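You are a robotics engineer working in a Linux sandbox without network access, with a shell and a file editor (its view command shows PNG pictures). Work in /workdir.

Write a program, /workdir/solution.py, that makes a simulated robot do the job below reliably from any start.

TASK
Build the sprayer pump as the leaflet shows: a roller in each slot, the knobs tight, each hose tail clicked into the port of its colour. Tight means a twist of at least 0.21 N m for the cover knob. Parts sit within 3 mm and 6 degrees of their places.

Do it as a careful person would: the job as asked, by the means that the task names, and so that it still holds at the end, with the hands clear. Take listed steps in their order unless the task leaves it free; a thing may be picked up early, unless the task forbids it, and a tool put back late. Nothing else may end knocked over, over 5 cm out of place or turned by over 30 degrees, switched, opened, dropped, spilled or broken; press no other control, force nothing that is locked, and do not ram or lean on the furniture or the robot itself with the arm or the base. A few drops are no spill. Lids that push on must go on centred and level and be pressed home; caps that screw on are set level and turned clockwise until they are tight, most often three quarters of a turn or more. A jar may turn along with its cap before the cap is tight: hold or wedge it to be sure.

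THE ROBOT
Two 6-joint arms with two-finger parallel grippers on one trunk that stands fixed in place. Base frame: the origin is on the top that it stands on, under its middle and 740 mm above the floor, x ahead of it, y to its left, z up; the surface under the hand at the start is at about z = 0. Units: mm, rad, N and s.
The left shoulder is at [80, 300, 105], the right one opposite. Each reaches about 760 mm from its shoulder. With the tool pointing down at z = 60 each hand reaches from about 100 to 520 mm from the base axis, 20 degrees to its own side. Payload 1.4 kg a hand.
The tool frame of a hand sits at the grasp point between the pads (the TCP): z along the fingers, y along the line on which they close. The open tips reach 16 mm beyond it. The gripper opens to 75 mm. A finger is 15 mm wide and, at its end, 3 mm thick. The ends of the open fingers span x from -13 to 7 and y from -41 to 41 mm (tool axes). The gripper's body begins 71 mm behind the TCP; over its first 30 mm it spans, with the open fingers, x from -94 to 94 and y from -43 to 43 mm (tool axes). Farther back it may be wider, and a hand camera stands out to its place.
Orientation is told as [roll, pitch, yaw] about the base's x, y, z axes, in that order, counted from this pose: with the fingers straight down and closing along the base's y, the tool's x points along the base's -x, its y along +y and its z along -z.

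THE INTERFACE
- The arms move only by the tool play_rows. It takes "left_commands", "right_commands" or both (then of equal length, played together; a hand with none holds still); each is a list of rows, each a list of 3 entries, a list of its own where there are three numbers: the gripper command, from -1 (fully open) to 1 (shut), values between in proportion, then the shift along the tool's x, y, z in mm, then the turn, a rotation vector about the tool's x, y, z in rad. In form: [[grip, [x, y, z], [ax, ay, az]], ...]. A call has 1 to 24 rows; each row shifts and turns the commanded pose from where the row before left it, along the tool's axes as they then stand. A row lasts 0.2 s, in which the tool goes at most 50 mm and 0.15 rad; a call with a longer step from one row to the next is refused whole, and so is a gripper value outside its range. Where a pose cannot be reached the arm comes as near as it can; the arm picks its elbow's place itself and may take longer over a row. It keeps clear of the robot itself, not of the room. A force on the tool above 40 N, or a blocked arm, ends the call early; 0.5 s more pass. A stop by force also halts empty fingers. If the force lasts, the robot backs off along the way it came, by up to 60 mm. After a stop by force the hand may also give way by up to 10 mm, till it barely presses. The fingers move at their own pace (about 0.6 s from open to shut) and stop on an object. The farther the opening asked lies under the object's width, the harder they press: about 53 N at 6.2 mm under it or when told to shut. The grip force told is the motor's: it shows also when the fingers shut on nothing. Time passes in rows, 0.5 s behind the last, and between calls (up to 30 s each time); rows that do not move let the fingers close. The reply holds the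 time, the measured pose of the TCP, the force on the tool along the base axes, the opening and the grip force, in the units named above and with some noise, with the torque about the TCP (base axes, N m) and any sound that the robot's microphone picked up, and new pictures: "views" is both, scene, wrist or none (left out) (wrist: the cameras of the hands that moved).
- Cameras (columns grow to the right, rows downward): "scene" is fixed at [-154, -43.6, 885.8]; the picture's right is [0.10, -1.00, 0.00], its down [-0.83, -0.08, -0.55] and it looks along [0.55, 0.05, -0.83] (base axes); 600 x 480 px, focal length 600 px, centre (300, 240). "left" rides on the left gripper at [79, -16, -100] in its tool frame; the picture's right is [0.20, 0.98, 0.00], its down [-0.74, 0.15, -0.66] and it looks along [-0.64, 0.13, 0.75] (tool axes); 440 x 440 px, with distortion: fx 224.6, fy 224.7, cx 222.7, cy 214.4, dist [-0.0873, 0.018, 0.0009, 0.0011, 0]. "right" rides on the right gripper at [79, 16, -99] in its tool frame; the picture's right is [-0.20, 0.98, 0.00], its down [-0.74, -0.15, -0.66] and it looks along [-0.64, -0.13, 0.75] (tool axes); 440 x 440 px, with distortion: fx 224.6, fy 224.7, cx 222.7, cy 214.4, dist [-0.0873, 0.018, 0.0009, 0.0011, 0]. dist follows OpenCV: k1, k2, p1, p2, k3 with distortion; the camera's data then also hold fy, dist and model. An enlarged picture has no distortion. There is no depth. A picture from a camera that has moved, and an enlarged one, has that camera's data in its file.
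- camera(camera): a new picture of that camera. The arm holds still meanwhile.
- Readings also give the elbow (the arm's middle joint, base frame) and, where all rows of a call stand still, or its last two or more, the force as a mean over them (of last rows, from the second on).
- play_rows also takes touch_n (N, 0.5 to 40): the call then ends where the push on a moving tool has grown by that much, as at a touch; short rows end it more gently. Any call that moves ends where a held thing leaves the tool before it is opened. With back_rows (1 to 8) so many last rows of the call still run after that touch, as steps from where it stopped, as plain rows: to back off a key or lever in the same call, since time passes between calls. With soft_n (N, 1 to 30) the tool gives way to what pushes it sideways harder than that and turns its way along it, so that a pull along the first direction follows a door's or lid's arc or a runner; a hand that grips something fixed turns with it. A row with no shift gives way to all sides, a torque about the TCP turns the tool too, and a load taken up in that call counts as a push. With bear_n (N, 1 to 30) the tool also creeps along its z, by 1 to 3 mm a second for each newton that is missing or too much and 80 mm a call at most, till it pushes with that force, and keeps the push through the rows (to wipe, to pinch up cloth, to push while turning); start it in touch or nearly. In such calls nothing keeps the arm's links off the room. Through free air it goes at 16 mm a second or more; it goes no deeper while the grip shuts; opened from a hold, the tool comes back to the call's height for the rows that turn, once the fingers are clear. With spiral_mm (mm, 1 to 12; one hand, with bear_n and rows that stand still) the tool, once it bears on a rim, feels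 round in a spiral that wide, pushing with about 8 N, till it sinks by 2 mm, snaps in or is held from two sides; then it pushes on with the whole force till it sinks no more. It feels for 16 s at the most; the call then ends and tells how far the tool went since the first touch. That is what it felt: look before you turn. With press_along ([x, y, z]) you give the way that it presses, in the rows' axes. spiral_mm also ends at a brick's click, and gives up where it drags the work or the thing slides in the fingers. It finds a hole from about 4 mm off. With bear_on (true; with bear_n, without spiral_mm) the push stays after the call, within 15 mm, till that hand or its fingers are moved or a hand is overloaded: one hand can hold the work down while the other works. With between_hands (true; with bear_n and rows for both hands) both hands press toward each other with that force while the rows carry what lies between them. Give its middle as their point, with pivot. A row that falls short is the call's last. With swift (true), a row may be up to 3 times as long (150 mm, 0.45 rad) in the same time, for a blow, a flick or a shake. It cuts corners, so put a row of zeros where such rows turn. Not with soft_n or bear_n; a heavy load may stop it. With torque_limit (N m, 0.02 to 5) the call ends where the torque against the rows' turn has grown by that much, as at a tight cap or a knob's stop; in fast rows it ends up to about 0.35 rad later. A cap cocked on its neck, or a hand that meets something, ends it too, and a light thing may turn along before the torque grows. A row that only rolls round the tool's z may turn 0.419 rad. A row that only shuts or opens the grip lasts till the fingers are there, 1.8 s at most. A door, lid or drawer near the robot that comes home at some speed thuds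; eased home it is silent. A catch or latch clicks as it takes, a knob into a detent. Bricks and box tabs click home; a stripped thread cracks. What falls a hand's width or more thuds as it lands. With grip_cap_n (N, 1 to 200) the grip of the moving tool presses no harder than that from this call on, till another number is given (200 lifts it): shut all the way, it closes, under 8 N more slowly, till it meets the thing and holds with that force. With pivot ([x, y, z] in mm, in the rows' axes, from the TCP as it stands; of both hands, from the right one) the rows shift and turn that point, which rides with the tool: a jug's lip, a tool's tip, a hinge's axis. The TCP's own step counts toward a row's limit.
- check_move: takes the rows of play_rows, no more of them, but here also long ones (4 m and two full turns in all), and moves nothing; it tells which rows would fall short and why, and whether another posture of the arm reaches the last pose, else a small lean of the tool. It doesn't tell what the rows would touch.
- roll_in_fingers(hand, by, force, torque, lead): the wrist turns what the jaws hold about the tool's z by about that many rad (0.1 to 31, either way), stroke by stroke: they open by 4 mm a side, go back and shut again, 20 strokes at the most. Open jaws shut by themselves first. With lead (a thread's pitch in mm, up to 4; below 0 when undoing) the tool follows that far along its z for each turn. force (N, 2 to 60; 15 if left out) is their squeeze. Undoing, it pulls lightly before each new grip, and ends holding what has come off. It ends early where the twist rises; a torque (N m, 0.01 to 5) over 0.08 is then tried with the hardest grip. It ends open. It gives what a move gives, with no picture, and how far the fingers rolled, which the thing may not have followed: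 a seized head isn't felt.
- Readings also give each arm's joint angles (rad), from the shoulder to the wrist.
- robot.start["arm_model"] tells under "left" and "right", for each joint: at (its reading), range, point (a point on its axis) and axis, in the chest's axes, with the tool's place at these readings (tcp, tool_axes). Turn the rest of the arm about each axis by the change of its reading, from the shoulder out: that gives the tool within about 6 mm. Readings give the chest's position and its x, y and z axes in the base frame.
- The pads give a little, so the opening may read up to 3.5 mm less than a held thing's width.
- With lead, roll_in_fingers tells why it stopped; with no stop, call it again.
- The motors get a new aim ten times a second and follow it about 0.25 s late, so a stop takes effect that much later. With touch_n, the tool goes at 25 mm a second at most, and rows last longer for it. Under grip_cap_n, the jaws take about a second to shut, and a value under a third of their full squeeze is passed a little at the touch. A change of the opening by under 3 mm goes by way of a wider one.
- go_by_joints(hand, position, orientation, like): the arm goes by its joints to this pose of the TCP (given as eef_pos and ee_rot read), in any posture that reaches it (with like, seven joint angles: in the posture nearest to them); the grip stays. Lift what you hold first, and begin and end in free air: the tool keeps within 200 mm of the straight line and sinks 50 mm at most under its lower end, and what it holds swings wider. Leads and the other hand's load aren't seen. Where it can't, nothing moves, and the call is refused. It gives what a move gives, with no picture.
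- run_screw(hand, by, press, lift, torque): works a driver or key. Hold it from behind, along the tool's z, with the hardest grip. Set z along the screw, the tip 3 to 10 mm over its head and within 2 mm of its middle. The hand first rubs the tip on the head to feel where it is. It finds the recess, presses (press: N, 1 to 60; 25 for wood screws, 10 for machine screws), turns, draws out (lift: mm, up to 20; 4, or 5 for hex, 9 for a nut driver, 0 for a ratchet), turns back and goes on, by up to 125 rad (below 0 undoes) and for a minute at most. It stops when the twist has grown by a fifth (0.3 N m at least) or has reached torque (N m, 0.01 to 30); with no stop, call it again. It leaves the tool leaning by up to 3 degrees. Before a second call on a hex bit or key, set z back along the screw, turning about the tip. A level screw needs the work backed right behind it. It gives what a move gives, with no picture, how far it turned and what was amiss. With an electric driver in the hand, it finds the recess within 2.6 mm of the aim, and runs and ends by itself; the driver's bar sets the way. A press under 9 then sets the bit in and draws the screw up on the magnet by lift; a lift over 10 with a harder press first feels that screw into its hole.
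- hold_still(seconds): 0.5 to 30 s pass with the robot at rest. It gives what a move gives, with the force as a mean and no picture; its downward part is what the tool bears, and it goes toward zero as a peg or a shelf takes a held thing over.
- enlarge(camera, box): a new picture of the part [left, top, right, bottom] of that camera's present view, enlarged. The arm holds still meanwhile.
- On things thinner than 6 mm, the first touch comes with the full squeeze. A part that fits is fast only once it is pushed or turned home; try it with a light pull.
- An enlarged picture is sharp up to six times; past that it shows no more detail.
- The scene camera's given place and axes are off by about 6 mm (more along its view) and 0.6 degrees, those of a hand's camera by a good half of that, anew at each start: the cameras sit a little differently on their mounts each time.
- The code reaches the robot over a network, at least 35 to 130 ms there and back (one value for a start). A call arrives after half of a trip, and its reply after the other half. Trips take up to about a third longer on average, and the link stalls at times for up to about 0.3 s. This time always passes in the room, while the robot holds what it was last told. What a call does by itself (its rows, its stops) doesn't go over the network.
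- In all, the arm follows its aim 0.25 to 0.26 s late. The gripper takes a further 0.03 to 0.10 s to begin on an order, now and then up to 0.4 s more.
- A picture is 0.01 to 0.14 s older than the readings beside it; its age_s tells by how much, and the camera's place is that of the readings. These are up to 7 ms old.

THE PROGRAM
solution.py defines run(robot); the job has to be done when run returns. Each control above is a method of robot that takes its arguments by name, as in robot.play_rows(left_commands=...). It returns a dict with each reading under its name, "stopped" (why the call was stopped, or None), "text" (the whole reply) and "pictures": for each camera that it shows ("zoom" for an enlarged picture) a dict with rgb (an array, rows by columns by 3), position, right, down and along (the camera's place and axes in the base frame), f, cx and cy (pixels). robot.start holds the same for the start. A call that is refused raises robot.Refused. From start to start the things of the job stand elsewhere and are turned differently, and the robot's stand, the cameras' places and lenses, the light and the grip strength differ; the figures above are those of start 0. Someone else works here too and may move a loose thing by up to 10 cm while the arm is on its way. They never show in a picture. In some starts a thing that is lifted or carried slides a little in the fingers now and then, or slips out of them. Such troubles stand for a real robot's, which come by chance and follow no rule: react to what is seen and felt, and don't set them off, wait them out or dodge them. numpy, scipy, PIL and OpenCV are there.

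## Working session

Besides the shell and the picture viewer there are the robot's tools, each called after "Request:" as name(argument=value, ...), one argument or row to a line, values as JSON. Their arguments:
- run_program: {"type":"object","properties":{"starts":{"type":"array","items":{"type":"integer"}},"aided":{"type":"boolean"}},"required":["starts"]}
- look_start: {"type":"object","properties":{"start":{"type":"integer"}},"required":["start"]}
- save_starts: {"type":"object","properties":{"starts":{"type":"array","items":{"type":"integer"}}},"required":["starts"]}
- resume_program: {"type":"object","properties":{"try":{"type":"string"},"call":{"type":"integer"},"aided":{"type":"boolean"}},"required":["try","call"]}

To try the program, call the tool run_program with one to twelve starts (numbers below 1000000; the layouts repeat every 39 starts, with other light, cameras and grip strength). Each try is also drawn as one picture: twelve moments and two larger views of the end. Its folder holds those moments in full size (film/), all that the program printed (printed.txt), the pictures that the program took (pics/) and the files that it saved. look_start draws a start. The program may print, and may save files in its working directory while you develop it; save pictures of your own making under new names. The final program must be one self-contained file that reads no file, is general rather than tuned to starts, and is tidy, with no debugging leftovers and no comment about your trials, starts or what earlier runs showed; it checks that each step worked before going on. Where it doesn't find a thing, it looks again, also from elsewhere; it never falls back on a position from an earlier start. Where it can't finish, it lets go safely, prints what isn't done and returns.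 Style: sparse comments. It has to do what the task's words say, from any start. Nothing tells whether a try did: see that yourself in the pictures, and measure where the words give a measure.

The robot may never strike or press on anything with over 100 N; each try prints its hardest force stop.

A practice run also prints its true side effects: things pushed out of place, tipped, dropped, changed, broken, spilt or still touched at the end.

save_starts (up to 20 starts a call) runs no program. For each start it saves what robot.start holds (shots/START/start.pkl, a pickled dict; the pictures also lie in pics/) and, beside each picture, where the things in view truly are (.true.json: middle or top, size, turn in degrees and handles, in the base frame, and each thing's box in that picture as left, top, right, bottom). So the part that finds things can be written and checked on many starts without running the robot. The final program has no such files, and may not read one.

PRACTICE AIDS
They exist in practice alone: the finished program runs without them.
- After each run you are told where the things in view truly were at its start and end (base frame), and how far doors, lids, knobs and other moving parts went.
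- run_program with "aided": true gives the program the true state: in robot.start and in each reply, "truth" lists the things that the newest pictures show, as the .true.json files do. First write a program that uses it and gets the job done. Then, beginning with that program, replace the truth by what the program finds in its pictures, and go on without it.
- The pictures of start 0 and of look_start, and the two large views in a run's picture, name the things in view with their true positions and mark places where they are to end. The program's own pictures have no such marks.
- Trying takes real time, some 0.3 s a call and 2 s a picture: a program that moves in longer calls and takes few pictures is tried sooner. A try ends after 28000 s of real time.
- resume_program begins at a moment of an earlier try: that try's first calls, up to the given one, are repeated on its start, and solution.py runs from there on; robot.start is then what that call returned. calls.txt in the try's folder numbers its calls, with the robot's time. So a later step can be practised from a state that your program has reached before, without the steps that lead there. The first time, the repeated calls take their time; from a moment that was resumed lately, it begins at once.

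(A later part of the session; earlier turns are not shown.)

View /workdir/tmp/k_green.png

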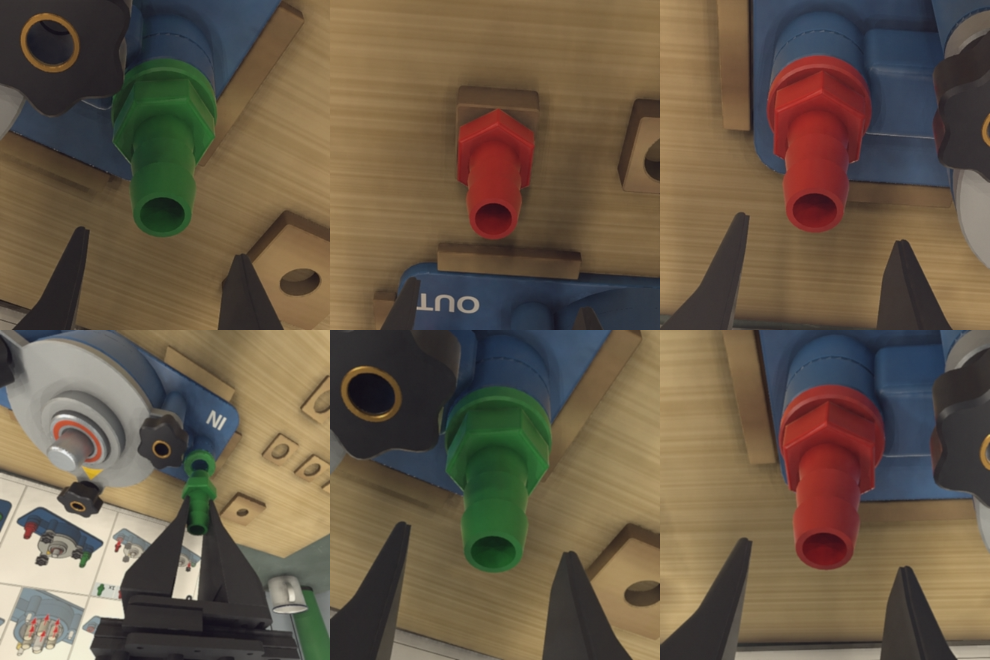

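Request:
run_program(
  starts=[33,37,65,66,67,68,69,70,72,73,74,75],
  aided=true,
)

```text
start 33: the program ran to its end; ended at 1403 s after 980 calls; force stops 0; side effects: none; picture: runs/050_start33/film.png
truly, at the start (base frame, mm): rotor middle [537.0, 134.0, 60.0], turned -135.0 degrees; roller middle [527.0, 258.0, 30.0], turned -135.0 degrees; roller middle [491.0, 223.0, 30.0], turned -135.0 degrees; roller middle [456.0, 187.0, 30.0], turned -135.0 degrees; roller middle [490.0, 295.0, 30.0], turned -135.0 degrees; roller middle [455.0, 260.0, 30.0], turned -135.0 degrees; roller middle [419.0, 224.0, 30.0], turned -135.0 degrees; pump cover middle [261.0, -140.0, 39.0], turned -135.0 degrees; bearing middle [329.0, 166.0, 24.0], turned -135.0 degrees; cover knob middle [202.0, -4.0, 26.0], turned -135.0 degrees; cover knob middle [158.0, -47.0, 26.0], turned -135.0 degrees; cover knob middle [114.0, -91.0, 26.0], turned -135.0 degrees; green hose tail middle [279.0, 117.0, 43.0], turned -135.0 degrees; red hose tail middle [237.0, 74.0, 43.0], turned -135.0 degrees; lid middle [315.0, -428.0, 173.0], turned -135.0 degrees; spray can middle [315.0, -428.0, 89.0], turned -135.0 degrees
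truly, at the end (base frame, mm): rotor middle [361.0, 50.0, 70.0], turned -136.0 degrees; pump cover middle [370.0, 40.0, 79.0], turned -136.0 degrees; bearing middle [361.0, 50.0, 86.0], turned -153.0 degrees; cover knob middle [403.0, 7.0, 88.0], turned -66.0 degrees; cover knob middle [379.0, 99.0, 88.0], turned -35.0 degrees; cover knob middle [311.0, 33.0, 88.0], turned -39.0 degrees; green hose tail middle [425.0, 107.0, 69.0], turned -135.0 degrees; red hose tail middle [303.0, -14.0, 69.0], turned -135.0 degrees; lid middle [315.0, -428.0, 173.0], turned -135.0 degrees; spray can middle [315.0, -428.0, 89.0], turned -135.0 degrees; pump body middle [370.0, 41.0, 49.0], turned -135.0 degrees; ear defenders middle [159.0, -499.0, 41.0], turned -155.0 degrees; sprayer pump board middle [357.0, 53.0, 15.0], turned -135.0 degrees; pump leaflet middle [546.0, -131.0, 133.0], turned -134.0 degrees
knob 2: it is no longer where it was
The pump is built.

start 37: the program ran to its end; ended at 1413 s after 999 calls; force stops 0; side effects: none; picture: runs/050_start37/film.png
truly, at the start (base frame, mm): rotor middle [537.0, 134.0, 60.0], turned -135.0 degrees; roller middle [527.0, 258.0, 30.0], turned -135.0 degrees; roller middle [491.0, 223.0, 30.0], turned -135.0 degrees; roller middle [456.0, 187.0, 30.0], turned -135.0 degrees; roller middle [490.0, 295.0, 30.0], turned -135.0 degrees; roller middle [455.0, 260.0, 30.0], turned -135.0 degrees; roller middle [419.0, 224.0, 30.0], turned -135.0 degrees; pump cover middle [261.0, -140.0, 39.0], turned -135.0 degrees; bearing middle [329.0, 166.0, 24.0], turned -135.0 degrees; cover knob middle [202.0, -4.0, 26.0], turned -135.0 degrees; cover knob middle [158.0, -47.0, 26.0], turned -135.0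 degrees; cover knob middle [114.0, -91.0, 26.0], turned -135.0 degrees; green hose tail middle [279.0, 117.0, 43.0], turned -135.0 degrees; red hose tail middle [237.0, 74.0, 43.0], turned -135.0 degrees; lid middle [315.0, -428.0, 173.0], turned -135.0 degrees; spray can middle [315.0, -428.0, 89.0], turned -135.0 degrees
truly, at the end (base frame, mm): rotor middle [360.0, 50.0, 70.0], turned -136.0 degrees; pump cover middle [370.0, 40.0, 79.0], turned -135.0 degrees; bearing middle [360.0, 50.0, 86.0], turned -154.0 degrees; cover knob middle [403.0, 7.0, 88.0], turned -158.0 degrees; cover knob middle [379.0, 99.0, 88.0], turned -29.0 degrees; cover knob middle [311.0, 32.0, 88.0], turned -26.0 degrees; green hose tail middle [425.0, 107.0, 69.0], turned -135.0 degrees; red hose tail middle [303.0, -14.0, 69.0], turned -135.0 degrees; lid middle [315.0, -428.0, 173.0], turned -135.0 degrees; spray can middle [315.0, -428.0, 89.0], turned -135.0 degrees; pump body middle [370.0, 41.0, 49.0], turned -135.0 degrees; sprayer pump board middle [357.0, 53.0, 15.0], turned -135.0 degrees; ear defenders middle [159.0, -499.0, 41.0], turned -155.0 degrees; pump leaflet middle [544.0, -132.0, 133.0], turned -134.0 degrees
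The pump is built.

start 65: the program ran to its end; ended at 1487 s after 1006 calls; force stops 0; side effects: none; picture: runs/050_start65/film.png
truly, at the start (base frame, mm): rotor middle [537.0, 134.0, 60.0], turned -135.0 degrees; roller middle [527.0, 258.0, 30.0], turned -135.0 degrees; roller middle [491.0, 223.0, 30.0], turned -135.0 degrees; roller middle [456.0, 187.0, 30.0], turned -135.0 degrees; roller middle [490.0, 295.0, 30.0], turned -135.0 degrees; roller middle [455.0, 260.0, 30.0], turned -135.0 degrees; roller middle [419.0, 224.0, 30.0], turned -135.0 degrees; pump cover middle [261.0, -140.0, 39.0], turned -135.0 degrees; bearing middle [329.0, 166.0, 24.0], turned -135.0 degrees; cover knob middle [202.0, -4.0, 26.0], turned -135.0 degrees; cover knob middle [158.0, -47.0, 26.0], turned -135.0 degrees; cover knob middle [114.0, -91.0, 26.0], turned -135.0 degrees; green hose tail middle [279.0, 117.0, 43.0], turned -135.0 degrees; red hose tail middle [237.0, 74.0, 43.0], turned -135.0 degrees; lid middle [315.0, -428.0, 173.0], turned -135.0 degrees; spray can middle [315.0, -428.0, 89.0], turned -135.0 degrees
truly, at the end (base frame, mm): rotor middle [361.0, 50.0, 70.0], turned -135.0 degrees; pump cover middle [371.0, 41.0, 79.0], turned -135.0 degrees; bearing middle [361.0, 50.0, 86.0], turned -144.0 degrees; cover knob middle [403.0, 8.0, 88.0], turned -62.0 degrees; cover knob middle [379.0, 100.0, 88.0], turned -37.0 degrees; cover knob middle [311.0, 33.0, 88.0], turned -40.0 degrees; green hose tail middle [426.0, 107.0, 69.0], turned -135.0 degrees; red hose tail middle [303.0, -14.0, 69.0], turned -135.0 degrees; lid middle [315.0, -428.0, 173.0], turned -135.0 degrees; spray can middle [315.0, -428.0, 89.0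], turned -135.0 degrees; pump body middle [370.0, 41.0, 49.0], turned -135.0 degrees; ear defenders middle [159.0, -499.0, 41.0], turned -155.0 degrees; sprayer pump board middle [357.0, 53.0, 15.0], turned -135.0 degrees; pump leaflet middle [550.0, -132.0, 133.0], turned -135.0 degrees
knob 2: it is no longer where it was
The pump is built.

start 66: the program ran to its end; ended at 1501 s after 1022 calls; force stops 0; side effects: none; picture: runs/050_start66/film.png
truly, at the start (base frame, mm): rotor middle [537.0, 134.0, 60.0], turned -135.0 degrees; roller middle [527.0, 258.0, 30.0], turned -135.0 degrees; roller middle [491.0, 223.0, 30.0], turned -135.0 degrees; roller middle [456.0, 187.0, 30.0], turned -135.0 degrees; roller middle [490.0, 295.0, 30.0], turned -135.0 degrees; roller middle [455.0, 260.0, 30.0], turned -135.0 degrees; roller middle [419.0, 224.0, 30.0], turned -135.0 degrees; pump cover middle [261.0, -140.0, 39.0], turned -135.0 degrees; bearing middle [329.0, 166.0, 24.0], turned -135.0 degrees; cover knob middle [202.0, -4.0, 26.0], turned -135.0 degrees; cover knob middle [158.0, -47.0, 26.0], turned -135.0 degrees; cover knob middle [114.0, -91.0, 26.0], turned -135.0 degrees; green hose tail middle [279.0, 117.0, 43.0], turned -135.0 degrees; red hose tail middle [237.0, 74.0, 43.0], turned -135.0 degrees; lid middle [315.0, -428.0, 173.0], turned -135.0 degrees; spray can middle [315.0, -428.0, 89.0], turned -135.0 degrees
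truly, at the end (base frame, mm): rotor middle [360.0, 51.0, 70.0], turned -135.0 degrees; pump cover middle [370.0, 41.0, 79.0], turned -135.0 degrees; bearing middle [360.0, 51.0, 86.0], turned -148.0 degrees; cover knob middle [403.0, 8.0, 88.0], turned -87.0 degrees; cover knob middle [378.0, 100.0, 88.0], turned -48.0 degrees; cover knob middle [311.0, 33.0, 88.0], turned -56.0 degrees; green hose tail middle [425.0, 108.0, 69.0], turned -135.0 degrees; red hose tail middle [303.0, -14.0, 69.0], turned -135.0 degrees; lid middle [315.0, -428.0, 173.0], turned -135.0 degrees; spray can middle [315.0, -428.0, 89.0], turned -135.0 degrees; ear defenders middle [159.0, -499.0, 41.0], turned -155.0 degrees; pump body middle [370.0, 41.0, 49.0], turned -135.0 degrees; sprayer pump board middle [357.0, 53.0, 15.0], turned -135.0 degrees; pump leaflet middle [558.0, -122.0, 133.0], turned -136.0 degrees
The pump is built.

start 67: the program ran to its end; ended at 1324 s after 944 calls; force stops 0; side effects: none; picture: runs/050_start67/film.png
truly, at the start (base frame, mm): rotor middle [537.0, 134.0, 60.0], turned -135.0 degrees; roller middle [527.0, 258.0, 30.0], turned -135.0 degrees; roller middle [491.0, 223.0, 30.0], turned -135.0 degrees; roller middle [456.0, 187.0, 30.0], turned -135.0 degrees; roller middle [490.0, 295.0, 30.0], turned -135.0 degrees; roller middle [455.0, 260.0, 30.0], turned -135.0 degrees; roller middle [419.0, 224.0, 30.0], turned -135.0 degrees; pump cover middle [261.0, -140.0, 39.0], turned -135.0 degrees; bearing middle [329.0, 166.0, 24.0], turned -135.0 degrees; cover knob middle [202.0, -4.0, 26.0], turned -135.0 degrees; cover knob middle [158.0, -47.0, 26.0], turned -135.0 degrees; cover knob middle [114.0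, -91.0, 26.0], turned -135.0 degrees; green hose tail middle [279.0, 117.0, 43.0], turned -135.0 degrees; red hose tail middle [237.0, 74.0, 43.0], turned -135.0 degrees; lid middle [315.0, -428.0, 173.0], turned -135.0 degrees; spray can middle [315.0, -428.0, 89.0], turned -135.0 degrees
truly, at the end (base frame, mm): rotor middle [361.0, 51.0, 70.0], turned -135.0 degrees; pump cover middle [370.0, 41.0, 79.0], turned -135.0 degrees; bearing middle [361.0, 50.0, 86.0], turned -145.0 degrees; cover knob middle [403.0, 8.0, 88.0], turned -63.0 degrees; cover knob middle [379.0, 100.0, 88.0], turned -31.0 degrees; cover knob middle [311.0, 33.0, 88.0], turned -37.0 degrees; green hose tail middle [425.0, 107.0, 69.0], turned -134.0 degrees; red hose tail middle [303.0, -14.0, 69.0], turned -136.0 degrees; lid middle [315.0, -428.0, 173.0], turned -135.0 degrees; spray can middle [315.0, -428.0, 89.0], turned -135.0 degrees; pump body middle [370.0, 41.0, 49.0], turned -135.0 degrees; ear defenders middle [159.0, -499.0, 41.0], turned -155.0 degrees; sprayer pump board middle [357.0, 53.0, 15.0], turned -135.0 degrees; pump leaflet middle [545.0, -152.0, 133.0], turned -133.0 degrees
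The pump is built.

start 68: the program ran to its end; ended at 1436 s after 1026 calls; force stops 0; side effects: none; picture: runs/050_start68/film.png
truly, at the start (base frame, mm): rotor middle [537.0, 134.0, 60.0], turned -135.0 degrees; roller middle [527.0, 258.0, 30.0], turned -135.0 degrees; roller middle [491.0, 223.0, 30.0], turned -135.0 degrees; roller middle [456.0, 187.0, 30.0], turned -135.0 degrees; roller middle [490.0, 295.0, 30.0], turned -135.0 degrees; roller middle [455.0, 260.0, 30.0], turned -135.0 degrees; roller middle [419.0, 224.0, 30.0], turned -135.0 degrees; pump cover middle [261.0, -140.0, 39.0], turned -135.0 degrees; bearing middle [329.0, 166.0, 24.0], turned -135.0 degrees; cover knob middle [202.0, -4.0, 26.0], turned -135.0 degrees; cover knob middle [158.0, -47.0, 26.0], turned -135.0 degrees; cover knob middle [114.0, -91.0, 26.0], turned -135.0 degrees; green hose tail middle [279.0, 117.0, 43.0], turned -135.0 degrees; red hose tail middle [237.0, 74.0, 43.0], turned -135.0 degrees; lid middle [315.0, -428.0, 173.0], turned -135.0 degrees; spray can middle [315.0, -428.0, 89.0], turned -135.0 degrees
truly, at the end (base frame, mm): rotor middle [361.0, 50.0, 70.0], turned -135.0 degrees; pump cover middle [370.0, 40.0, 79.0], turned -136.0 degrees; bearing middle [361.0, 50.0, 86.0], turned -146.0 degrees; cover knob middle [403.0, 8.0, 88.0], turned -72.0 degrees; cover knob middle [379.0, 100.0, 88.0], turned -29.0 degrees; cover knob middle [311.0, 33.0, 88.0], turned -37.0 degrees; green hose tail middle [425.0, 107.0, 69.0], turned -135.0 degrees; red hose tail middle [303.0, -14.0, 69.0], turned -135.0 degrees; lid middle [315.0, -428.0, 173.0], turned -135.0 degrees; spray can middle [315.0, -428.0, 89.0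], turned -135.0 degrees; pump body middle [370.0, 41.0, 49.0], turned -135.0 degrees; ear defenders middle [159.0, -499.0, 41.0], turned -155.0 degrees; sprayer pump board middle [357.0, 53.0, 15.0], turned -135.0 degrees; pump leaflet middle [600.0, -89.0, 133.0], turned -136.0 degrees
The pump is built.

start 69: the program ran to its end; ended at 1348 s after 983 calls; force stops 0; side effects: none; picture: runs/050_start69/film.png
truly, at the start (base frame, mm): rotor middle [537.0, 134.0, 60.0], turned -135.0 degrees; roller middle [527.0, 258.0, 30.0], turned -135.0 degrees; roller middle [491.0, 223.0, 30.0], turned -135.0 degrees; roller middle [456.0, 187.0, 30.0], turned -135.0 degrees; roller middle [490.0, 295.0, 30.0], turned -135.0 degrees; roller middle [455.0, 260.0, 30.0], turned -135.0 degrees; roller middle [419.0, 224.0, 30.0], turned -135.0 degrees; pump cover middle [261.0, -140.0, 39.0], turned -135.0 degrees; bearing middle [329.0, 166.0, 24.0], turned -135.0 degrees; cover knob middle [202.0, -4.0, 26.0], turned -135.0 degrees; cover knob middle [158.0, -47.0, 26.0], turned -135.0 degrees; cover knob middle [114.0, -91.0, 26.0], turned -135.0 degrees; green hose tail middle [279.0, 117.0, 43.0], turned -135.0 degrees; lid middle [315.0, -428.0, 173.0], turned -135.0 degrees; spray can middle [315.0, -428.0, 89.0], turned -135.0 degrees; pump body middle [370.0, 40.0, 49.0], turned -135.0 degrees
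truly, at the end (base frame, mm): rotor middle [361.0, 50.0, 70.0], turned -135.0 degrees; pump cover middle [370.0, 40.0, 79.0], turned -135.0 degrees; bearing middle [361.0, 50.0, 86.0], turned -146.0 degrees; cover knob middle [403.0, 8.0, 88.0], turned -70.0 degrees; cover knob middle [379.0, 100.0, 88.0], turned -29.0 degrees; cover knob middle [311.0, 33.0, 88.0], turned -38.0 degrees; green hose tail middle [425.0, 107.0, 69.0], turned -135.0 degrees; red hose tail middle [303.0, -14.0, 69.0], turned -135.0 degrees; lid middle [315.0, -428.0, 173.0], turned -135.0 degrees; spray can middle [315.0, -428.0, 89.0], turned -135.0 degrees; pump body middle [370.0, 41.0, 49.0], turned -135.0 degrees; sprayer pump board middle [357.0, 53.0, 15.0], turned -135.0 degrees; ear defenders middle [159.0, -499.0, 41.0], turned -155.0 degrees; pump leaflet middle [527.0, -150.0, 133.0], turned -136.0 degrees
The pump is built.

start 70: the program ran to its end; ended at 1396 s after 1003 calls; force stops 0; side effects: none; picture: runs/050_start70/film.png
truly, at the start (base frame, mm): rotor middle [537.0, 134.0, 60.0], turned -135.0 degrees; roller middle [527.0, 258.0, 30.0], turned -135.0 degrees; roller middle [491.0, 223.0, 30.0], turned -135.0 degrees; roller middle [456.0, 187.0, 30.0], turned -135.0 degrees; roller middle [490.0, 295.0, 30.0], turned -135.0 degrees; roller middle [455.0, 260.0, 30.0], turned -135.0 degrees; roller middle [419.0, 224.0, 30.0], turned -135.0 degrees; pump cover middle [261.0, -140.0, 39.0], turned -135.0 degrees; bearing middle [329.0, 166.0, 24.0], turned -135.0 degrees; cover knob middle [202.0, -4.0, 26.0], turned -135.0 degrees; cover knob middle [158.0, -47.0, 26.0], turned -135.0 degrees; cover knob middle [114.0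, -91.0, 26.0], turned -135.0 degrees; green hose tail middle [279.0, 117.0, 43.0], turned -135.0 degrees; red hose tail middle [237.0, 74.0, 43.0], turned -135.0 degrees; lid middle [315.0, -428.0, 173.0], turned -135.0 degrees; spray can middle [315.0, -428.0, 89.0], turned -135.0 degrees
truly, at the end (base frame, mm): rotor middle [361.0, 50.0, 70.0], turned -135.0 degrees; pump cover middle [370.0, 40.0, 79.0], turned -135.0 degrees; bearing middle [361.0, 50.0, 86.0], turned -149.0 degrees; cover knob middle [403.0, 8.0, 88.0], turned -72.0 degrees; cover knob middle [379.0, 100.0, 88.0], turned -22.0 degrees; cover knob middle [311.0, 32.0, 88.0], turned -33.0 degrees; green hose tail middle [425.0, 107.0, 69.0], turned -135.0 degrees; red hose tail middle [303.0, -14.0, 69.0], turned -135.0 degrees; lid middle [315.0, -428.0, 173.0], turned -135.0 degrees; spray can middle [315.0, -428.0, 89.0], turned -135.0 degrees; ear defenders middle [159.0, -499.0, 41.0], turned -155.0 degrees; pump body middle [370.0, 41.0, 49.0], turned -135.0 degrees; sprayer pump board middle [357.0, 53.0, 15.0], turned -135.0 degrees; pump leaflet middle [549.0, -137.0, 133.0], turned -134.0 degrees
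The pump is built.

start 72: the program ran to its end; ended at 1370 s after 992 calls; force stops 0; side effects: none; picture: runs/050_start72/film.png
truly, at the start (base frame, mm): rotor middle [537.0, 134.0, 60.0], turned -135.0 degrees; roller middle [527.0, 258.0, 30.0], turned -135.0 degrees; roller middle [491.0, 223.0, 30.0], turned -135.0 degrees; roller middle [456.0, 187.0, 30.0], turned -135.0 degrees; roller middle [490.0, 295.0, 30.0], turned -135.0 degrees; roller middle [455.0, 260.0, 30.0], turned -135.0 degrees; roller middle [419.0, 224.0, 30.0], turned -135.0 degrees; pump cover middle [261.0, -140.0, 39.0], turned -135.0 degrees; bearing middle [329.0, 166.0, 24.0], turned -135.0 degrees; cover knob middle [202.0, -4.0, 26.0], turned -135.0 degrees; cover knob middle [158.0, -47.0, 26.0], turned -135.0 degrees; cover knob middle [114.0, -91.0, 26.0], turned -135.0 degrees; green hose tail middle [279.0, 117.0, 43.0], turned -135.0 degrees; red hose tail middle [237.0, 74.0, 43.0], turned -135.0 degrees; lid middle [315.0, -428.0, 173.0], turned -135.0 degrees; spray can middle [315.0, -428.0, 89.0], turned -135.0 degrees
truly, at the end (base frame, mm): rotor middle [361.0, 50.0, 70.0], turned -135.0 degrees; pump cover middle [371.0, 41.0, 79.0], turned -135.0 degrees; bearing middle [361.0, 51.0, 86.0], turned -148.0 degrees; cover knob middle [403.0, 8.0, 88.0], turned -72.0 degrees; cover knob middle [379.0, 100.0, 88.0], turned -28.0 degrees; cover knob middle [311.0, 33.0, 88.0], turned -37.0 degrees; green hose tail middle [426.0, 108.0, 69.0], turned -135.0 degrees; red hose tail middle [303.0, -14.0, 69.0], turned -136.0 degrees; lid middle [315.0, -428.0, 173.0], turned -135.0 degrees; spray can middle [315.0, -428.0, 89.0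], turned -135.0 degrees; pump body middle [370.0, 41.0, 49.0], turned -135.0 degrees; ear defenders middle [159.0, -499.0, 41.0], turned -155.0 degrees; sprayer pump board middle [357.0, 53.0, 15.0], turned -135.0 degrees; pump leaflet middle [546.0, -131.0, 133.0], turned -134.0 degrees
The pump is built.

start 73: the program ran to its end; ended at 1393 s after 1023 calls; force stops 0; side effects: none; picture: runs/050_start73/film.png
truly, at the start (base frame, mm): rotor middle [537.0, 134.0, 60.0], turned -135.0 degrees; roller middle [527.0, 258.0, 30.0], turned -135.0 degrees; roller middle [491.0, 223.0, 30.0], turned -135.0 degrees; roller middle [456.0, 187.0, 30.0], turned -135.0 degrees; roller middle [490.0, 295.0, 30.0], turned -135.0 degrees; roller middle [455.0, 260.0, 30.0], turned -135.0 degrees; roller middle [419.0, 224.0, 30.0], turned -135.0 degrees; pump cover middle [261.0, -140.0, 39.0], turned -135.0 degrees; bearing middle [329.0, 166.0, 24.0], turned -135.0 degrees; cover knob middle [202.0, -4.0, 26.0], turned -135.0 degrees; cover knob middle [158.0, -47.0, 26.0], turned -135.0 degrees; cover knob middle [114.0, -91.0, 26.0], turned -135.0 degrees; green hose tail middle [279.0, 117.0, 43.0], turned -135.0 degrees; red hose tail middle [237.0, 74.0, 43.0], turned -135.0 degrees; lid middle [315.0, -428.0, 173.0], turned -135.0 degrees; spray can middle [315.0, -428.0, 89.0], turned -135.0 degrees
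truly, at the end (base frame, mm): rotor middle [360.0, 50.0, 70.0], turned -135.0 degrees; pump cover middle [370.0, 41.0, 79.0], turned -135.0 degrees; bearing middle [360.0, 50.0, 86.0], turned -176.0 degrees; cover knob middle [403.0, 8.0, 88.0], turned -65.0 degrees; cover knob middle [379.0, 100.0, 88.0], turned -44.0 degrees; cover knob middle [311.0, 33.0, 88.0], turned -38.0 degrees; green hose tail middle [425.0, 107.0, 69.0], turned -135.0 degrees; red hose tail middle [303.0, -14.0, 69.0], turned -136.0 degrees; lid middle [315.0, -428.0, 173.0], turned -135.0 degrees; spray can middle [315.0, -428.0, 89.0], turned -135.0 degrees; pump body middle [370.0, 41.0, 49.0], turned -135.0 degrees; sprayer pump board middle [357.0, 53.0, 15.0], turned -135.0 degrees; ear defenders middle [159.0, -499.0, 41.0], turned -155.0 degrees; pump leaflet middle [545.0, -131.0, 133.0], turned -134.0 degrees
bearing: it slipped out of the fingers
The pump is built.

start 74: the program ran to its end; ended at 1379 s after 975 calls; force stops 0; side effects: none; picture: runs/050_start74/film.png
truly, at the start (base frame, mm): rotor middle [537.0, 134.0, 60.0], turned -135.0 degrees; roller middle [527.0, 258.0, 30.0], turned -135.0 degrees; roller middle [491.0, 223.0, 30.0], turned -135.0 degrees; roller middle [456.0, 187.0, 30.0], turned -135.0 degrees; roller middle [490.0, 295.0, 30.0], turned -135.0 degrees; roller middle [455.0, 260.0, 30.0], turned -135.0 degrees; roller middle [419.0, 224.0, 30.0], turned -135.0 degrees; pump cover middle [261.0, -140.0, 39.0], turned -135.0 degrees; bearing middle [329.0, 166.0, 24.0], turned -135.0 degrees; cover knob middle [202.0, -4.0, 26.0], turned -135.0 degrees; cover knob middle [158.0, -47.0, 26.0], turned -135.0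 degrees; cover knob middle [114.0, -91.0, 26.0], turned -135.0 degrees; green hose tail middle [279.0, 117.0, 43.0], turned -135.0 degrees; red hose tail middle [237.0, 74.0, 43.0], turned -135.0 degrees; lid middle [315.0, -428.0, 173.0], turned -135.0 degrees; spray can middle [315.0, -428.0, 89.0], turned -135.0 degrees
truly, at the end (base frame, mm): rotor middle [361.0, 49.0, 70.0], turned -134.0 degrees; pump cover middle [370.0, 40.0, 79.0], turned -135.0 degrees; bearing middle [361.0, 49.0, 86.0], turned -150.0 degrees; cover knob middle [403.0, 7.0, 88.0], turned -79.0 degrees; cover knob middle [181.0, -98.0, 26.0], turned 173.0 degrees; cover knob middle [378.0, 99.0, 88.0], turned -22.0 degrees; green hose tail middle [279.0, 117.0, 43.0], turned -135.0 degrees; red hose tail middle [237.0, 74.0, 43.0], turned -135.0 degrees; lid middle [315.0, -428.0, 173.0], turned -135.0 degrees; spray can middle [315.0, -428.0, 89.0], turned -135.0 degrees; ear defenders middle [159.0, -499.0, 41.0], turned -155.0 degrees; pump body middle [370.0, 40.0, 49.0], turned -135.0 degrees; sprayer pump board middle [357.0, 53.0, 15.0], turned -135.0 degrees; pump leaflet middle [550.0, -130.0, 133.0], turned -133.0 degrees
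knob 2: it slipped out of the fingers
knob 3: it was not found
knob 3: it was not found
knob 3: it was not found
knob 3: it was not found
knob 3: it was not found
knob 3: it was not found
Stopped: gave up on the knob 3
Not done: knob 3, green hose tail, red hose tail

start 75: the program ran to its end; ended at 1346 s after 936 calls; force stops 0; side effects: none; picture: runs/050_start75/film.png
truly, at the start (base frame, mm): rotor middle [537.0, 134.0, 60.0], turned -135.0 degrees; roller middle [527.0, 258.0, 30.0], turned -135.0 degrees; roller middle [491.0, 223.0, 30.0], turned -135.0 degrees; roller middle [456.0, 187.0, 30.0], turned -135.0 degrees; roller middle [490.0, 295.0, 30.0], turned -135.0 degrees; roller middle [455.0, 260.0, 30.0], turned -135.0 degrees; roller middle [419.0, 224.0, 30.0], turned -135.0 degrees; pump cover middle [261.0, -140.0, 39.0], turned -135.0 degrees; bearing middle [329.0, 166.0, 24.0], turned -135.0 degrees; cover knob middle [202.0, -4.0, 26.0], turned -135.0 degrees; cover knob middle [158.0, -47.0, 26.0], turned -135.0 degrees; cover knob middle [114.0, -91.0, 26.0], turned -135.0 degrees; green hose tail middle [279.0, 117.0, 43.0], turned -135.0 degrees; red hose tail middle [237.0, 74.0, 43.0], turned -135.0 degrees; lid middle [315.0, -428.0, 173.0], turned -135.0 degrees; spray can middle [315.0, -428.0, 89.0], turned -135.0 degrees
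truly, at the end (base frame, mm): rotor middle [361.0, 50.0, 70.0], turned -135.0 degrees; pump cover middle [370.0, 40.0, 79.0], turned -135.0 degrees; bearing middle [361.0, 50.0, 86.0], turned -144.0 degrees; cover knob middle [403.0, 7.0, 88.0], turned -63.0 degrees; cover knob middle [379.0, 99.0, 88.0], turned -34.0 degrees; cover knob middle [311.0, 32.0, 88.0], turned -35.0 degrees; green hose tail middle [425.0, 107.0, 69.0], turned -135.0 degrees; red hose tail middle [303.0, -14.0, 69.0], turned -135.0 degrees; lid middle [315.0, -428.0, 173.0], turned -135.0 degrees; spray can middle [315.0, -428.0, 89.0], turned -135.0 degrees; pump body middle [370.0, 40.0, 49.0], turned -135.0 degrees; ear defenders middle [159.0, -499.0, 41.0], turned -155.0 degrees; sprayer pump board middle [357.0, 53.0, 15.0], turned -135.0 degrees; pump leaflet middle [549.0, -130.0, 133.0], turned -134.0 degrees
The pump is built.
```

```bash
cd /workdir; cp final_049.py solution.py; f=runs/050_start74/dbg.txt; a=$(grep -n "FAIL.*slipped" $f | head -1 | cut -d: -f1); sed -n "$((a-8)),$((a+50))p" $f | cut -c1-190; grep SURVEY $f | cut -c1-260
```

```text
  fit v145 knob (212.74 -78.92 38.17 yaw 0.0 lean 0.18 -0.67) d [-0.10 -0.14 0.15 | 0.68 0.15 -5.76] share 0.84 n 77
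  LOC knob share 0.84 n 77
 637  823.2 n3  tip  212.7 -77.3  27.4 lag  -0.4   1.6  -1.6 |  -0.3   0.3   0.2 F   2.0   3.5   3.3 Tz 0.02 s0 1.0 w 29.3 59.5  
 638  824.4 n3  foot 214.8 -75.9  31.1 lag   2.0   2.9  -5.0 |   0.3  -0.1  -0.1 F  -0.9  -2.2  -3.9 Tz -0.01 s0 0.2 w 29.3 58.6  
  fit v146 knob (213.43 -75.97 55.90 yaw -0.1 lean -0.20 -0.95) d [-1.33 0.01 0.76 | 0.69 -0.09 -0.08] share 0.98 n 83
  hold (tool frame) top [1.47 0.15 4.72] foot [ 2.42  0.2  28.7 ] vs plan [-1.20 -1.78 2.17 | 1.07 -0.49 -0.23] depth 11.2 True
  HOLDT est-true [1.34 1.1  0.9 ] tilt est 1.0 true 0
  RET pick None
FAIL fit_knob Failure('it slipped out of the fingers')
RECOVER
   T rotor [ 0.  -4.7 70. ] yaw 1.0 tilt 0 [24.0, 116.0]
   T pump cover [ 0.  8. 79.] yaw 0.0 tilt 0 [66.0, 91.0]
   T bearing [ 0.7 -5.4 86. ] yaw -15.0 tilt 0 [76.0, 96.0]
   T cover knob [ 0.  54.7 88. ] yaw 56.0 tilt 0 [76.0, 100.0]
   T cover knob [231.9 -27.4  26. ] yaw 308.0 tilt 180 [14.0, 38.0]
   T cover knob [273.7 -80.4  26. ] yaw 0.0 tilt 0 [14.0, 38.0]
   T green hose tail [   9.9 -110.8   43. ] yaw 0.0 tilt 0 [14.0, 72.0]
   T red hose tail [  70.  -110.1   43. ] yaw 0.0 tilt 0 [14.0, 72.0]
   T lid [369.8 300.  173. ] yaw 0.0 tilt 0 [147.0, 199.0]
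   T spray can [369.8 300.   89. ] yaw 0.0 tilt 0 [0.0, 179.0]
   T pump body [ 0.  8. 49.] yaw 0.0 tilt 0 [14.0, 84.0]
   T sprayer pump board [  0.  -10.4  15. ] yaw 0.0 tilt 0 [0.0, 29.0]
   T ear defenders [530.3 239.9  41. ] yaw -20.0 tilt 0 [0.0, 82.0]
   T pump leaflet [ -7.1 255.5 133. ] yaw 2.0 tilt 0 [0.0, 265.0]
 642  830.0 n3  tip  179.7 -56.9 149.5 lag  -0.2   0.5   0.4 |   0.1   0.0  -0.5 F  -2.5  -5.3  -3.9 Tz 0.00 s0 -0.2 w 12.0 0.0  
 643  831.8 n6  tip  182.2 -52.0 188.8 lag   1.8   3.1  -1.2 |   0.3   0.2  -0.3 F  -0.3   1.1  -3.5 Tz 0.03 s0 -0.2 w 12.0 0.1  
  ANCHOR left ok [-0.31 0.27 0.06 | -0.03 -0.01 -0.11]
 645  836.4 n16 tip  -112.3 -149.8 184.1 lag   1.2  -1.5  -0.3 |  -0.4  -0.3   0.4 F  -2.1   4.9   4.0 Tz 0.07 s0 -1.0 w 12.0 0.1  
 647  839.3 n9  tip    9.9 -109.8 184.0 lag  -0.8  -3.4  -0.4 |  -0.5   0.2   0.2 F  -0.3  -1.2  -2.6 Tz -0.05 s0 1.0 w 12.0 0.0  
 649  842.4 n8  tip  124.3 -118.9 184.5 lag  -2.5  -0.9   0.0 |  -0.2   0.3   0.2 F  -2.2  -4.7  -5.0 Tz 0.00 s0 1.0 w 12.0 0.2  
 651  845.3 n7  tip  216.2 -166.0 184.3 lag  -1.6  -1.2  -0.1 |  -0.3   0.2  -0.1 F  -3.2  -4.4  -5.8 Tz -0.01 s0 1.0 w 12.0 0.1  
 654  852.4 n25 tip  -188.6 -215.1 184.7 lag   1.5   0.9   0.2 |  -0.1  -0.1  -0.0 F   5.3  -2.4  -4.4 Tz 0.11 s0 -1.0 w 12.0 0.1  
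 656  855.2 n6  tip  -201.9 -140.8 185.6 lag  -0.4  -1.4   1.0 |   0.0   0.2   0.4 F  -3.2   2.2   3.4 Tz 0.05 s0 1.0 w 12.0 0.0  
 658  858.3 n8  tip  -80.8 -67.0 185.0 lag   0.7  -1.2   0.4 |  -0.1   0.2  -0.0 F   1.0  -4.5  -3.0 Tz -0.06 s0 1.0 w 12.0 0.1  
 660  861.6 n9  tip   74.8 -46.8 184.8 lag  -0.5  -0.7   0.2 |   0.1   0.2  -0.0 F  -0.0  -4.4  -1.9 Tz -0.09 s0 1.0 w 12.0 0.0  
 662  864.5 n8  tip  208.8 -86.2 185.4 lag  -1.1   1.4   0.8 |   0.2   0.1  -0.0 F  -4.2  -5.9  -6.3 Tz 0.00 s0 1.0 w 12.0 0.2  
 664  867.3 n8  tip  166.3 -212.3 184.7 lag  -0.1   1.6   0.3 |   0.1  -0.1  -0.0 F   0.5   4.1   3.7 Tz -0.04 s0 1.0 w 12.0 0.1  
 666  870.6 n10 tip   63.3 -175.4 184.8 lag   0.9   0.4   0.3 |   0.4  -0.1  -0.2 F  -0.1  -2.3  -1.0 Tz -0.04 s0 -1.0 w 12.0 0.0  
 668  873.9 n10 tip  -46.1 -192.3 184.0 lag   1.1   0.1  -0.4 |   0.2  -0.0   0.0 F   0.2   2.0   0.7 Tz -0.01 s0 -1.0 w 12.0 0.0  
 670  877.2 n10 tip  -135.2 -258.5 185.3 lag   0.2   0.9   0.9 |   0.3   0.2   0.0 F   1.7  -0.7  -2.0 Tz 0.07 s0 -1.0 w 12.0 0.0  
SURVEY [('green hose tail', [9.0, -110.0]), ('red hose tail', [69.0, -109.0]), ('knob', [274.0, -78.0])] missing ['knob']
PLAN knob (273.71 -78.24 38.00 yaw 1.2 lean 0.00 0.00) -> (-47.63 -27.50 100.30 yaw 138.8 lean 0.00 0.00) tilt 0.06 angle 3.14 cpu 0.8
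 673  885.7 n29 tip  271.0 -79.1  81.5 lag  -2.6  -0.9   3.5 |  -0.1   0.2   0.5 F   0.9  -0.3   2.4 Tz 0.00 s0 1.0 w 53.0 0.0  
  fit v160 knob (274.35 -79.45 38.47 yaw 0.3 lean -0.01 -0.84) d [-0.24 -0.34 0.47 | 0.84 -0.02 -0.96] share 0.93 n 88
  fit v160 knob (274.35 -79.45 38.47 yaw 0.3 lean 0.02 -0.81) d [-0.27 -0.31 0.47 | 0.81 -0.03 -6.69] share 0.93 n 88
  LOC knob share 0.93 n 88
 675  887.3 n3  tip  270.0 -82.4  46.6 lag  -4.2  -2.8   0.1 |  -0.6   0.7   0.8 F   4.4   6.4   1.0 Tz 0.05 s0 1.0 w 53.0 0.0  
 676  888.0 n1  tip  273.7 -78.0  48.3 lag  -0.7   1.4   1.8 |   0.2  -0.0   0.4 F  -4.0  -3.3  -0.1 Tz 0.06 s0 1.0 w 53.0 0.1  
 677  888.9 n1  tip  275.1 -78.4  47.5 lag   0.7   1.0   1.0 |   0.3  -0.1  -0.0 F  -0.4   0.4   2.1 Tz 0.02 s0 1.0 w 53.0 0.0  
 678  889.6 n1  tip  275.4 -80.3  46.1 lag   1.0  -0.9  -0.4 |  -0.0  -0.0  -0.3 F   0.0   2.1   2.5 Tz 0.06 s0 1.0 w 53.0 0.1  
 679  890.4 n1  tip  274.8 -79.9  46.2 lag   0.4  -0.4  -0.2 |   0.1   0.1  -0.2 F  -0.8  -1.6   0.1 Tz 0.02 s0 1.0 w 53.0 0.1  
  fit v161 knob (274.22 -79.09 38.68 yaw 0.1 lean -0.22 -0.83) d [-0.13 -0.03 0.21 | 0.83 -0.22 -0.20] share 0.94 n 85
  fit v161 knob (274.23 -79.08 38.67 yaw 0.0 lean -0.22 -0.84) d [-0.13 -0.01 0.20 | 0.82 -0.27 -5.95] share 0.94 n 85
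  LOC knob share 0.94 n 85
 681  891.6 n2  tip  273.6 -81.4  30.7 lag  -0.6  -2.3   1.0 |  -0.1   0.1  -0.0 F  -0.7   0.3   2.1 Tz 0.08 s0 1.0 w 53.0 0.1  
 682  892.5 n1  tip  275.3 -79.2  28.3 lag   1.0  -0.1  -1.3 |  -0.0  -0.0  -0.1 F  -5.2  -6.3  -1.2 Tz 0.07 s0 0.2 w 53.0 0.1  
 683  893.3 n1  tip  275.2 -79.2  28.1 lag   1.0  -0.1  -1.5 |  -0.0  -0.0  -0.1 F  -4.5  -7.1  -1.3 Tz 0.02 s0 0.2 w 53.0 0.0  
 684  894.1 n1  tip  275.1 -78.1  28.9 lag   0.9   1.0  -0.8 |   0.1   0.0  -0.1 F  -4.3  -7.4  -1.2 Tz 0.06 s0 -0.2 w 53.0 0.0  
 685  895.0 n1  tip  273.9 -79.0  27.7 lag  -0.3   0.1  -2.0 |  -0.1   0.2  -0.1 F   4.8   6.2   0.9 Tz 0.06 s0 -0.2 w 53.0 0.0  
SURVEY [('rotor', [-186.0, 61.0]), ('roller', [-166.0, -87.0]), ('roller', [-217.0, -87.0]), ('roller', [-166.0, -35.0]), ('roller', [-267.0, -87.0]), ('roller', [-216.0, -34.0]), ('roller', [-267.0, -34.0]), ('bearing', [-61.0, -110.0]), ('green hose tail', [
SURVEY [('green hose tail', [9.0, -110.0]), ('red hose tail', [69.0, -109.0]), ('knob', [274.0, -78.0])] missing ['knob']
SURVEY [('green hose tail', [9.0, -110.0]), ('red hose tail', [69.0, -109.0])] missing ['knob']
SURVEY [('green hose tail', [9.0, -110.0]), ('red hose tail', [69.0, -109.0])] missing ['knob']
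SURVEY [('green hose tail', [9.0, -110.0]), ('red hose tail', [69.0, -109.0])] missing ['knob']
SURVEY [('green hose tail', [9.0, -110.0]), ('red hose tail', [69.0, -109.0])] missing ['knob']
SURVEY [('green hose tail', [9.0, -110.0]), ('red hose tail', [69.0, -109.0])] missing ['knob']
```

```bash
cd /workdir && for s in 37 33 66 70; do echo == $s; grep -E "KNOB|STEP knob" runs/050_start$s/dbg.txt | cut -c1-90; done
```

```text
== 37
STEP knob 1 call 491 t 539 07:44:50
  KNOB before idle 0.09 true yaw -149.0 z [76.0, 100.0] Tz -0.02
  KNOB step true yaw -149.0 z [76.0, 100.0] Tz 0.4
  KNOB step true yaw -152.0 z [76.0, 100.0] Tz 0.45
  KNOB step true yaw -156.0 z [76.0, 100.0] Tz 0.54
  KNOB step true yaw -158.0 z [76.0, 100.0] Tz 0.61
STEP knob 2 call 645 t 818 07:54:50
  KNOB before idle 0.10 true yaw -19.0 z [76.0, 100.0] Tz -0.05
  KNOB step true yaw -20.0 z [76.0, 100.0] Tz 0.4
  KNOB step true yaw -22.0 z [76.0, 100.0] Tz 0.42
  KNOB step true yaw -25.0 z [76.0, 100.0] Tz 0.5
  KNOB step true yaw -29.0 z [76.0, 100.0] Tz 0.56
STEP knob 3 call 777 t 1064 08:02:44
  KNOB before idle 0.12 true yaw -20.0 z [76.0, 100.0] Tz -0.14
  KNOB step true yaw -20.0 z [76.0, 100.0] Tz 0.42
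  KNOB step true yaw -23.0 z [76.0, 100.0] Tz 0.45
  KNOB step true yaw -26.0 z [76.0, 100.0] Tz 0.59
== 33
STEP knob 1 call 453 t 529 07:44:34
  KNOB before idle 0.09 true yaw -54.0 z [76.0, 100.0] Tz -0.06
  KNOB step true yaw -55.0 z [76.0, 100.0] Tz 0.41
  KNOB step true yaw -58.0 z [76.0, 100.0] Tz 0.42
  KNOB step true yaw -61.0 z [76.0, 100.0] Tz 0.48
  KNOB step true yaw -64.0 z [76.0, 100.0] Tz 0.52
  KNOB step true yaw -66.0 z [76.0, 100.0] Tz 0.58
STEP knob 2 call 605 t 794 07:53:51
  KNOB before idle 0.10 true yaw -29.0 z [76.0, 100.0] Tz -0.09
  KNOB step true yaw -29.0 z [76.0, 100.0] Tz 0.41
  KNOB step true yaw -32.0 z [76.0, 100.0] Tz 0.48
  KNOB step true yaw -35.0 z [76.0, 100.0] Tz 0.56
STEP knob 3 call 754 t 1057 08:01:59
  KNOB before idle 0.10 true yaw -30.0 z [76.0, 100.0] Tz 0.02
  KNOB step true yaw -30.0 z [76.0, 100.0] Tz 0.45
  KNOB step true yaw -32.0 z [76.0, 100.0] Tz 0.49
  KNOB step true yaw -35.0 z [76.0, 100.0] Tz 0.54
  KNOB step true yaw -39.0 z [76.0, 100.0] Tz 0.62
== 66
STEP knob 1 call 464 t 588 07:45:37
  KNOB before idle 0.09 true yaw -77.0 z [76.0, 100.0] Tz -0.11
  KNOB step true yaw -77.0 z [76.0, 100.0] Tz 0.4
  KNOB step true yaw -80.0 z [76.0, 100.0] Tz 0.44
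  KNOB step true yaw -83.0 z [76.0, 100.0] Tz 0.5
  KNOB step true yaw -87.0 z [76.0, 100.0] Tz 0.55
STEP knob 2 call 637 t 877 07:55:44
  KNOB before idle 0.08 true yaw -39.0 z [76.0, 100.0] Tz -0.06
  KNOB step true yaw -39.0 z [76.0, 100.0] Tz 0.37
  KNOB step true yaw -42.0 z [76.0, 100.0] Tz 0.45
  KNOB step true yaw -45.0 z [76.0, 100.0] Tz 0.51
  KNOB step true yaw -48.0 z [76.0, 100.0] Tz 0.54
STEP knob 3 call 784 t 1138 08:03:49
  KNOB before idle 0.09 true yaw -47.0 z [76.0, 100.0] Tz -0.06
  KNOB step true yaw -47.0 z [76.0, 100.0] Tz 0.38
  KNOB step true yaw -50.0 z [76.0, 100.0] Tz 0.45
  KNOB step true yaw -53.0 z [76.0, 100.0] Tz 0.53
  KNOB step true yaw -55.0 z [76.0, 100.0] Tz 0.55
== 70
STEP knob 1 call 457 t 531 07:44:09
  KNOB before idle 0.10 true yaw -62.0 z [76.0, 100.0] Tz -0.09
  KNOB step true yaw -63.0 z [76.0, 100.0] Tz 0.39
  KNOB step true yaw -66.0 z [76.0, 100.0] Tz 0.46
  KNOB step true yaw -69.0 z [76.0, 100.0] Tz 0.49
  KNOB step true yaw -72.0 z [76.0, 100.0] Tz 0.6
STEP knob 2 call 639 t 812 07:54:12
  KNOB before idle 0.09 true yaw -17.0 z [76.0, 100.0] Tz -0.1
  KNOB step true yaw -18.0 z [76.0, 100.0] Tz 0.44
  KNOB step true yaw -20.0 z [76.0, 100.0] Tz 0.45
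  KNOB step true yaw -22.0 z [76.0, 100.0] Tz 0.55
STEP knob 3 call 768 t 1049 08:01:51
  KNOB before idle 0.10 true yaw -24.0 z [76.0, 100.0] Tz -0.1
  KNOB step true yaw -25.0 z [76.0, 100.0] Tz 0.4
  KNOB step true yaw -28.0 z [76.0, 100.0] Tz 0.46
  KNOB step true yaw -31.0 z [76.0, 100.0] Tz 0.54
  KNOB step true yaw -33.0 z [76.0, 100.0] Tz 0.6
```

```bash
cd /workdir && cmp solution.py final_049.py && wc solution.py && ls runs | tail -30
```

```text
 1390  7947 65058 solution.py
048_start54
048_start55
048_start56
048_start57
048_start58
048_start59
049_start32
049_start33
049_start34
049_start35
049_start36
049_start37
049_start38
049_start60
049_start61
049_start62
049_start63
049_start64
050_start33
050_start37
050_start65
050_start66
050_start67
050_start68
050_start69
050_start70
050_start72
050_start73
050_start74
050_start75
```

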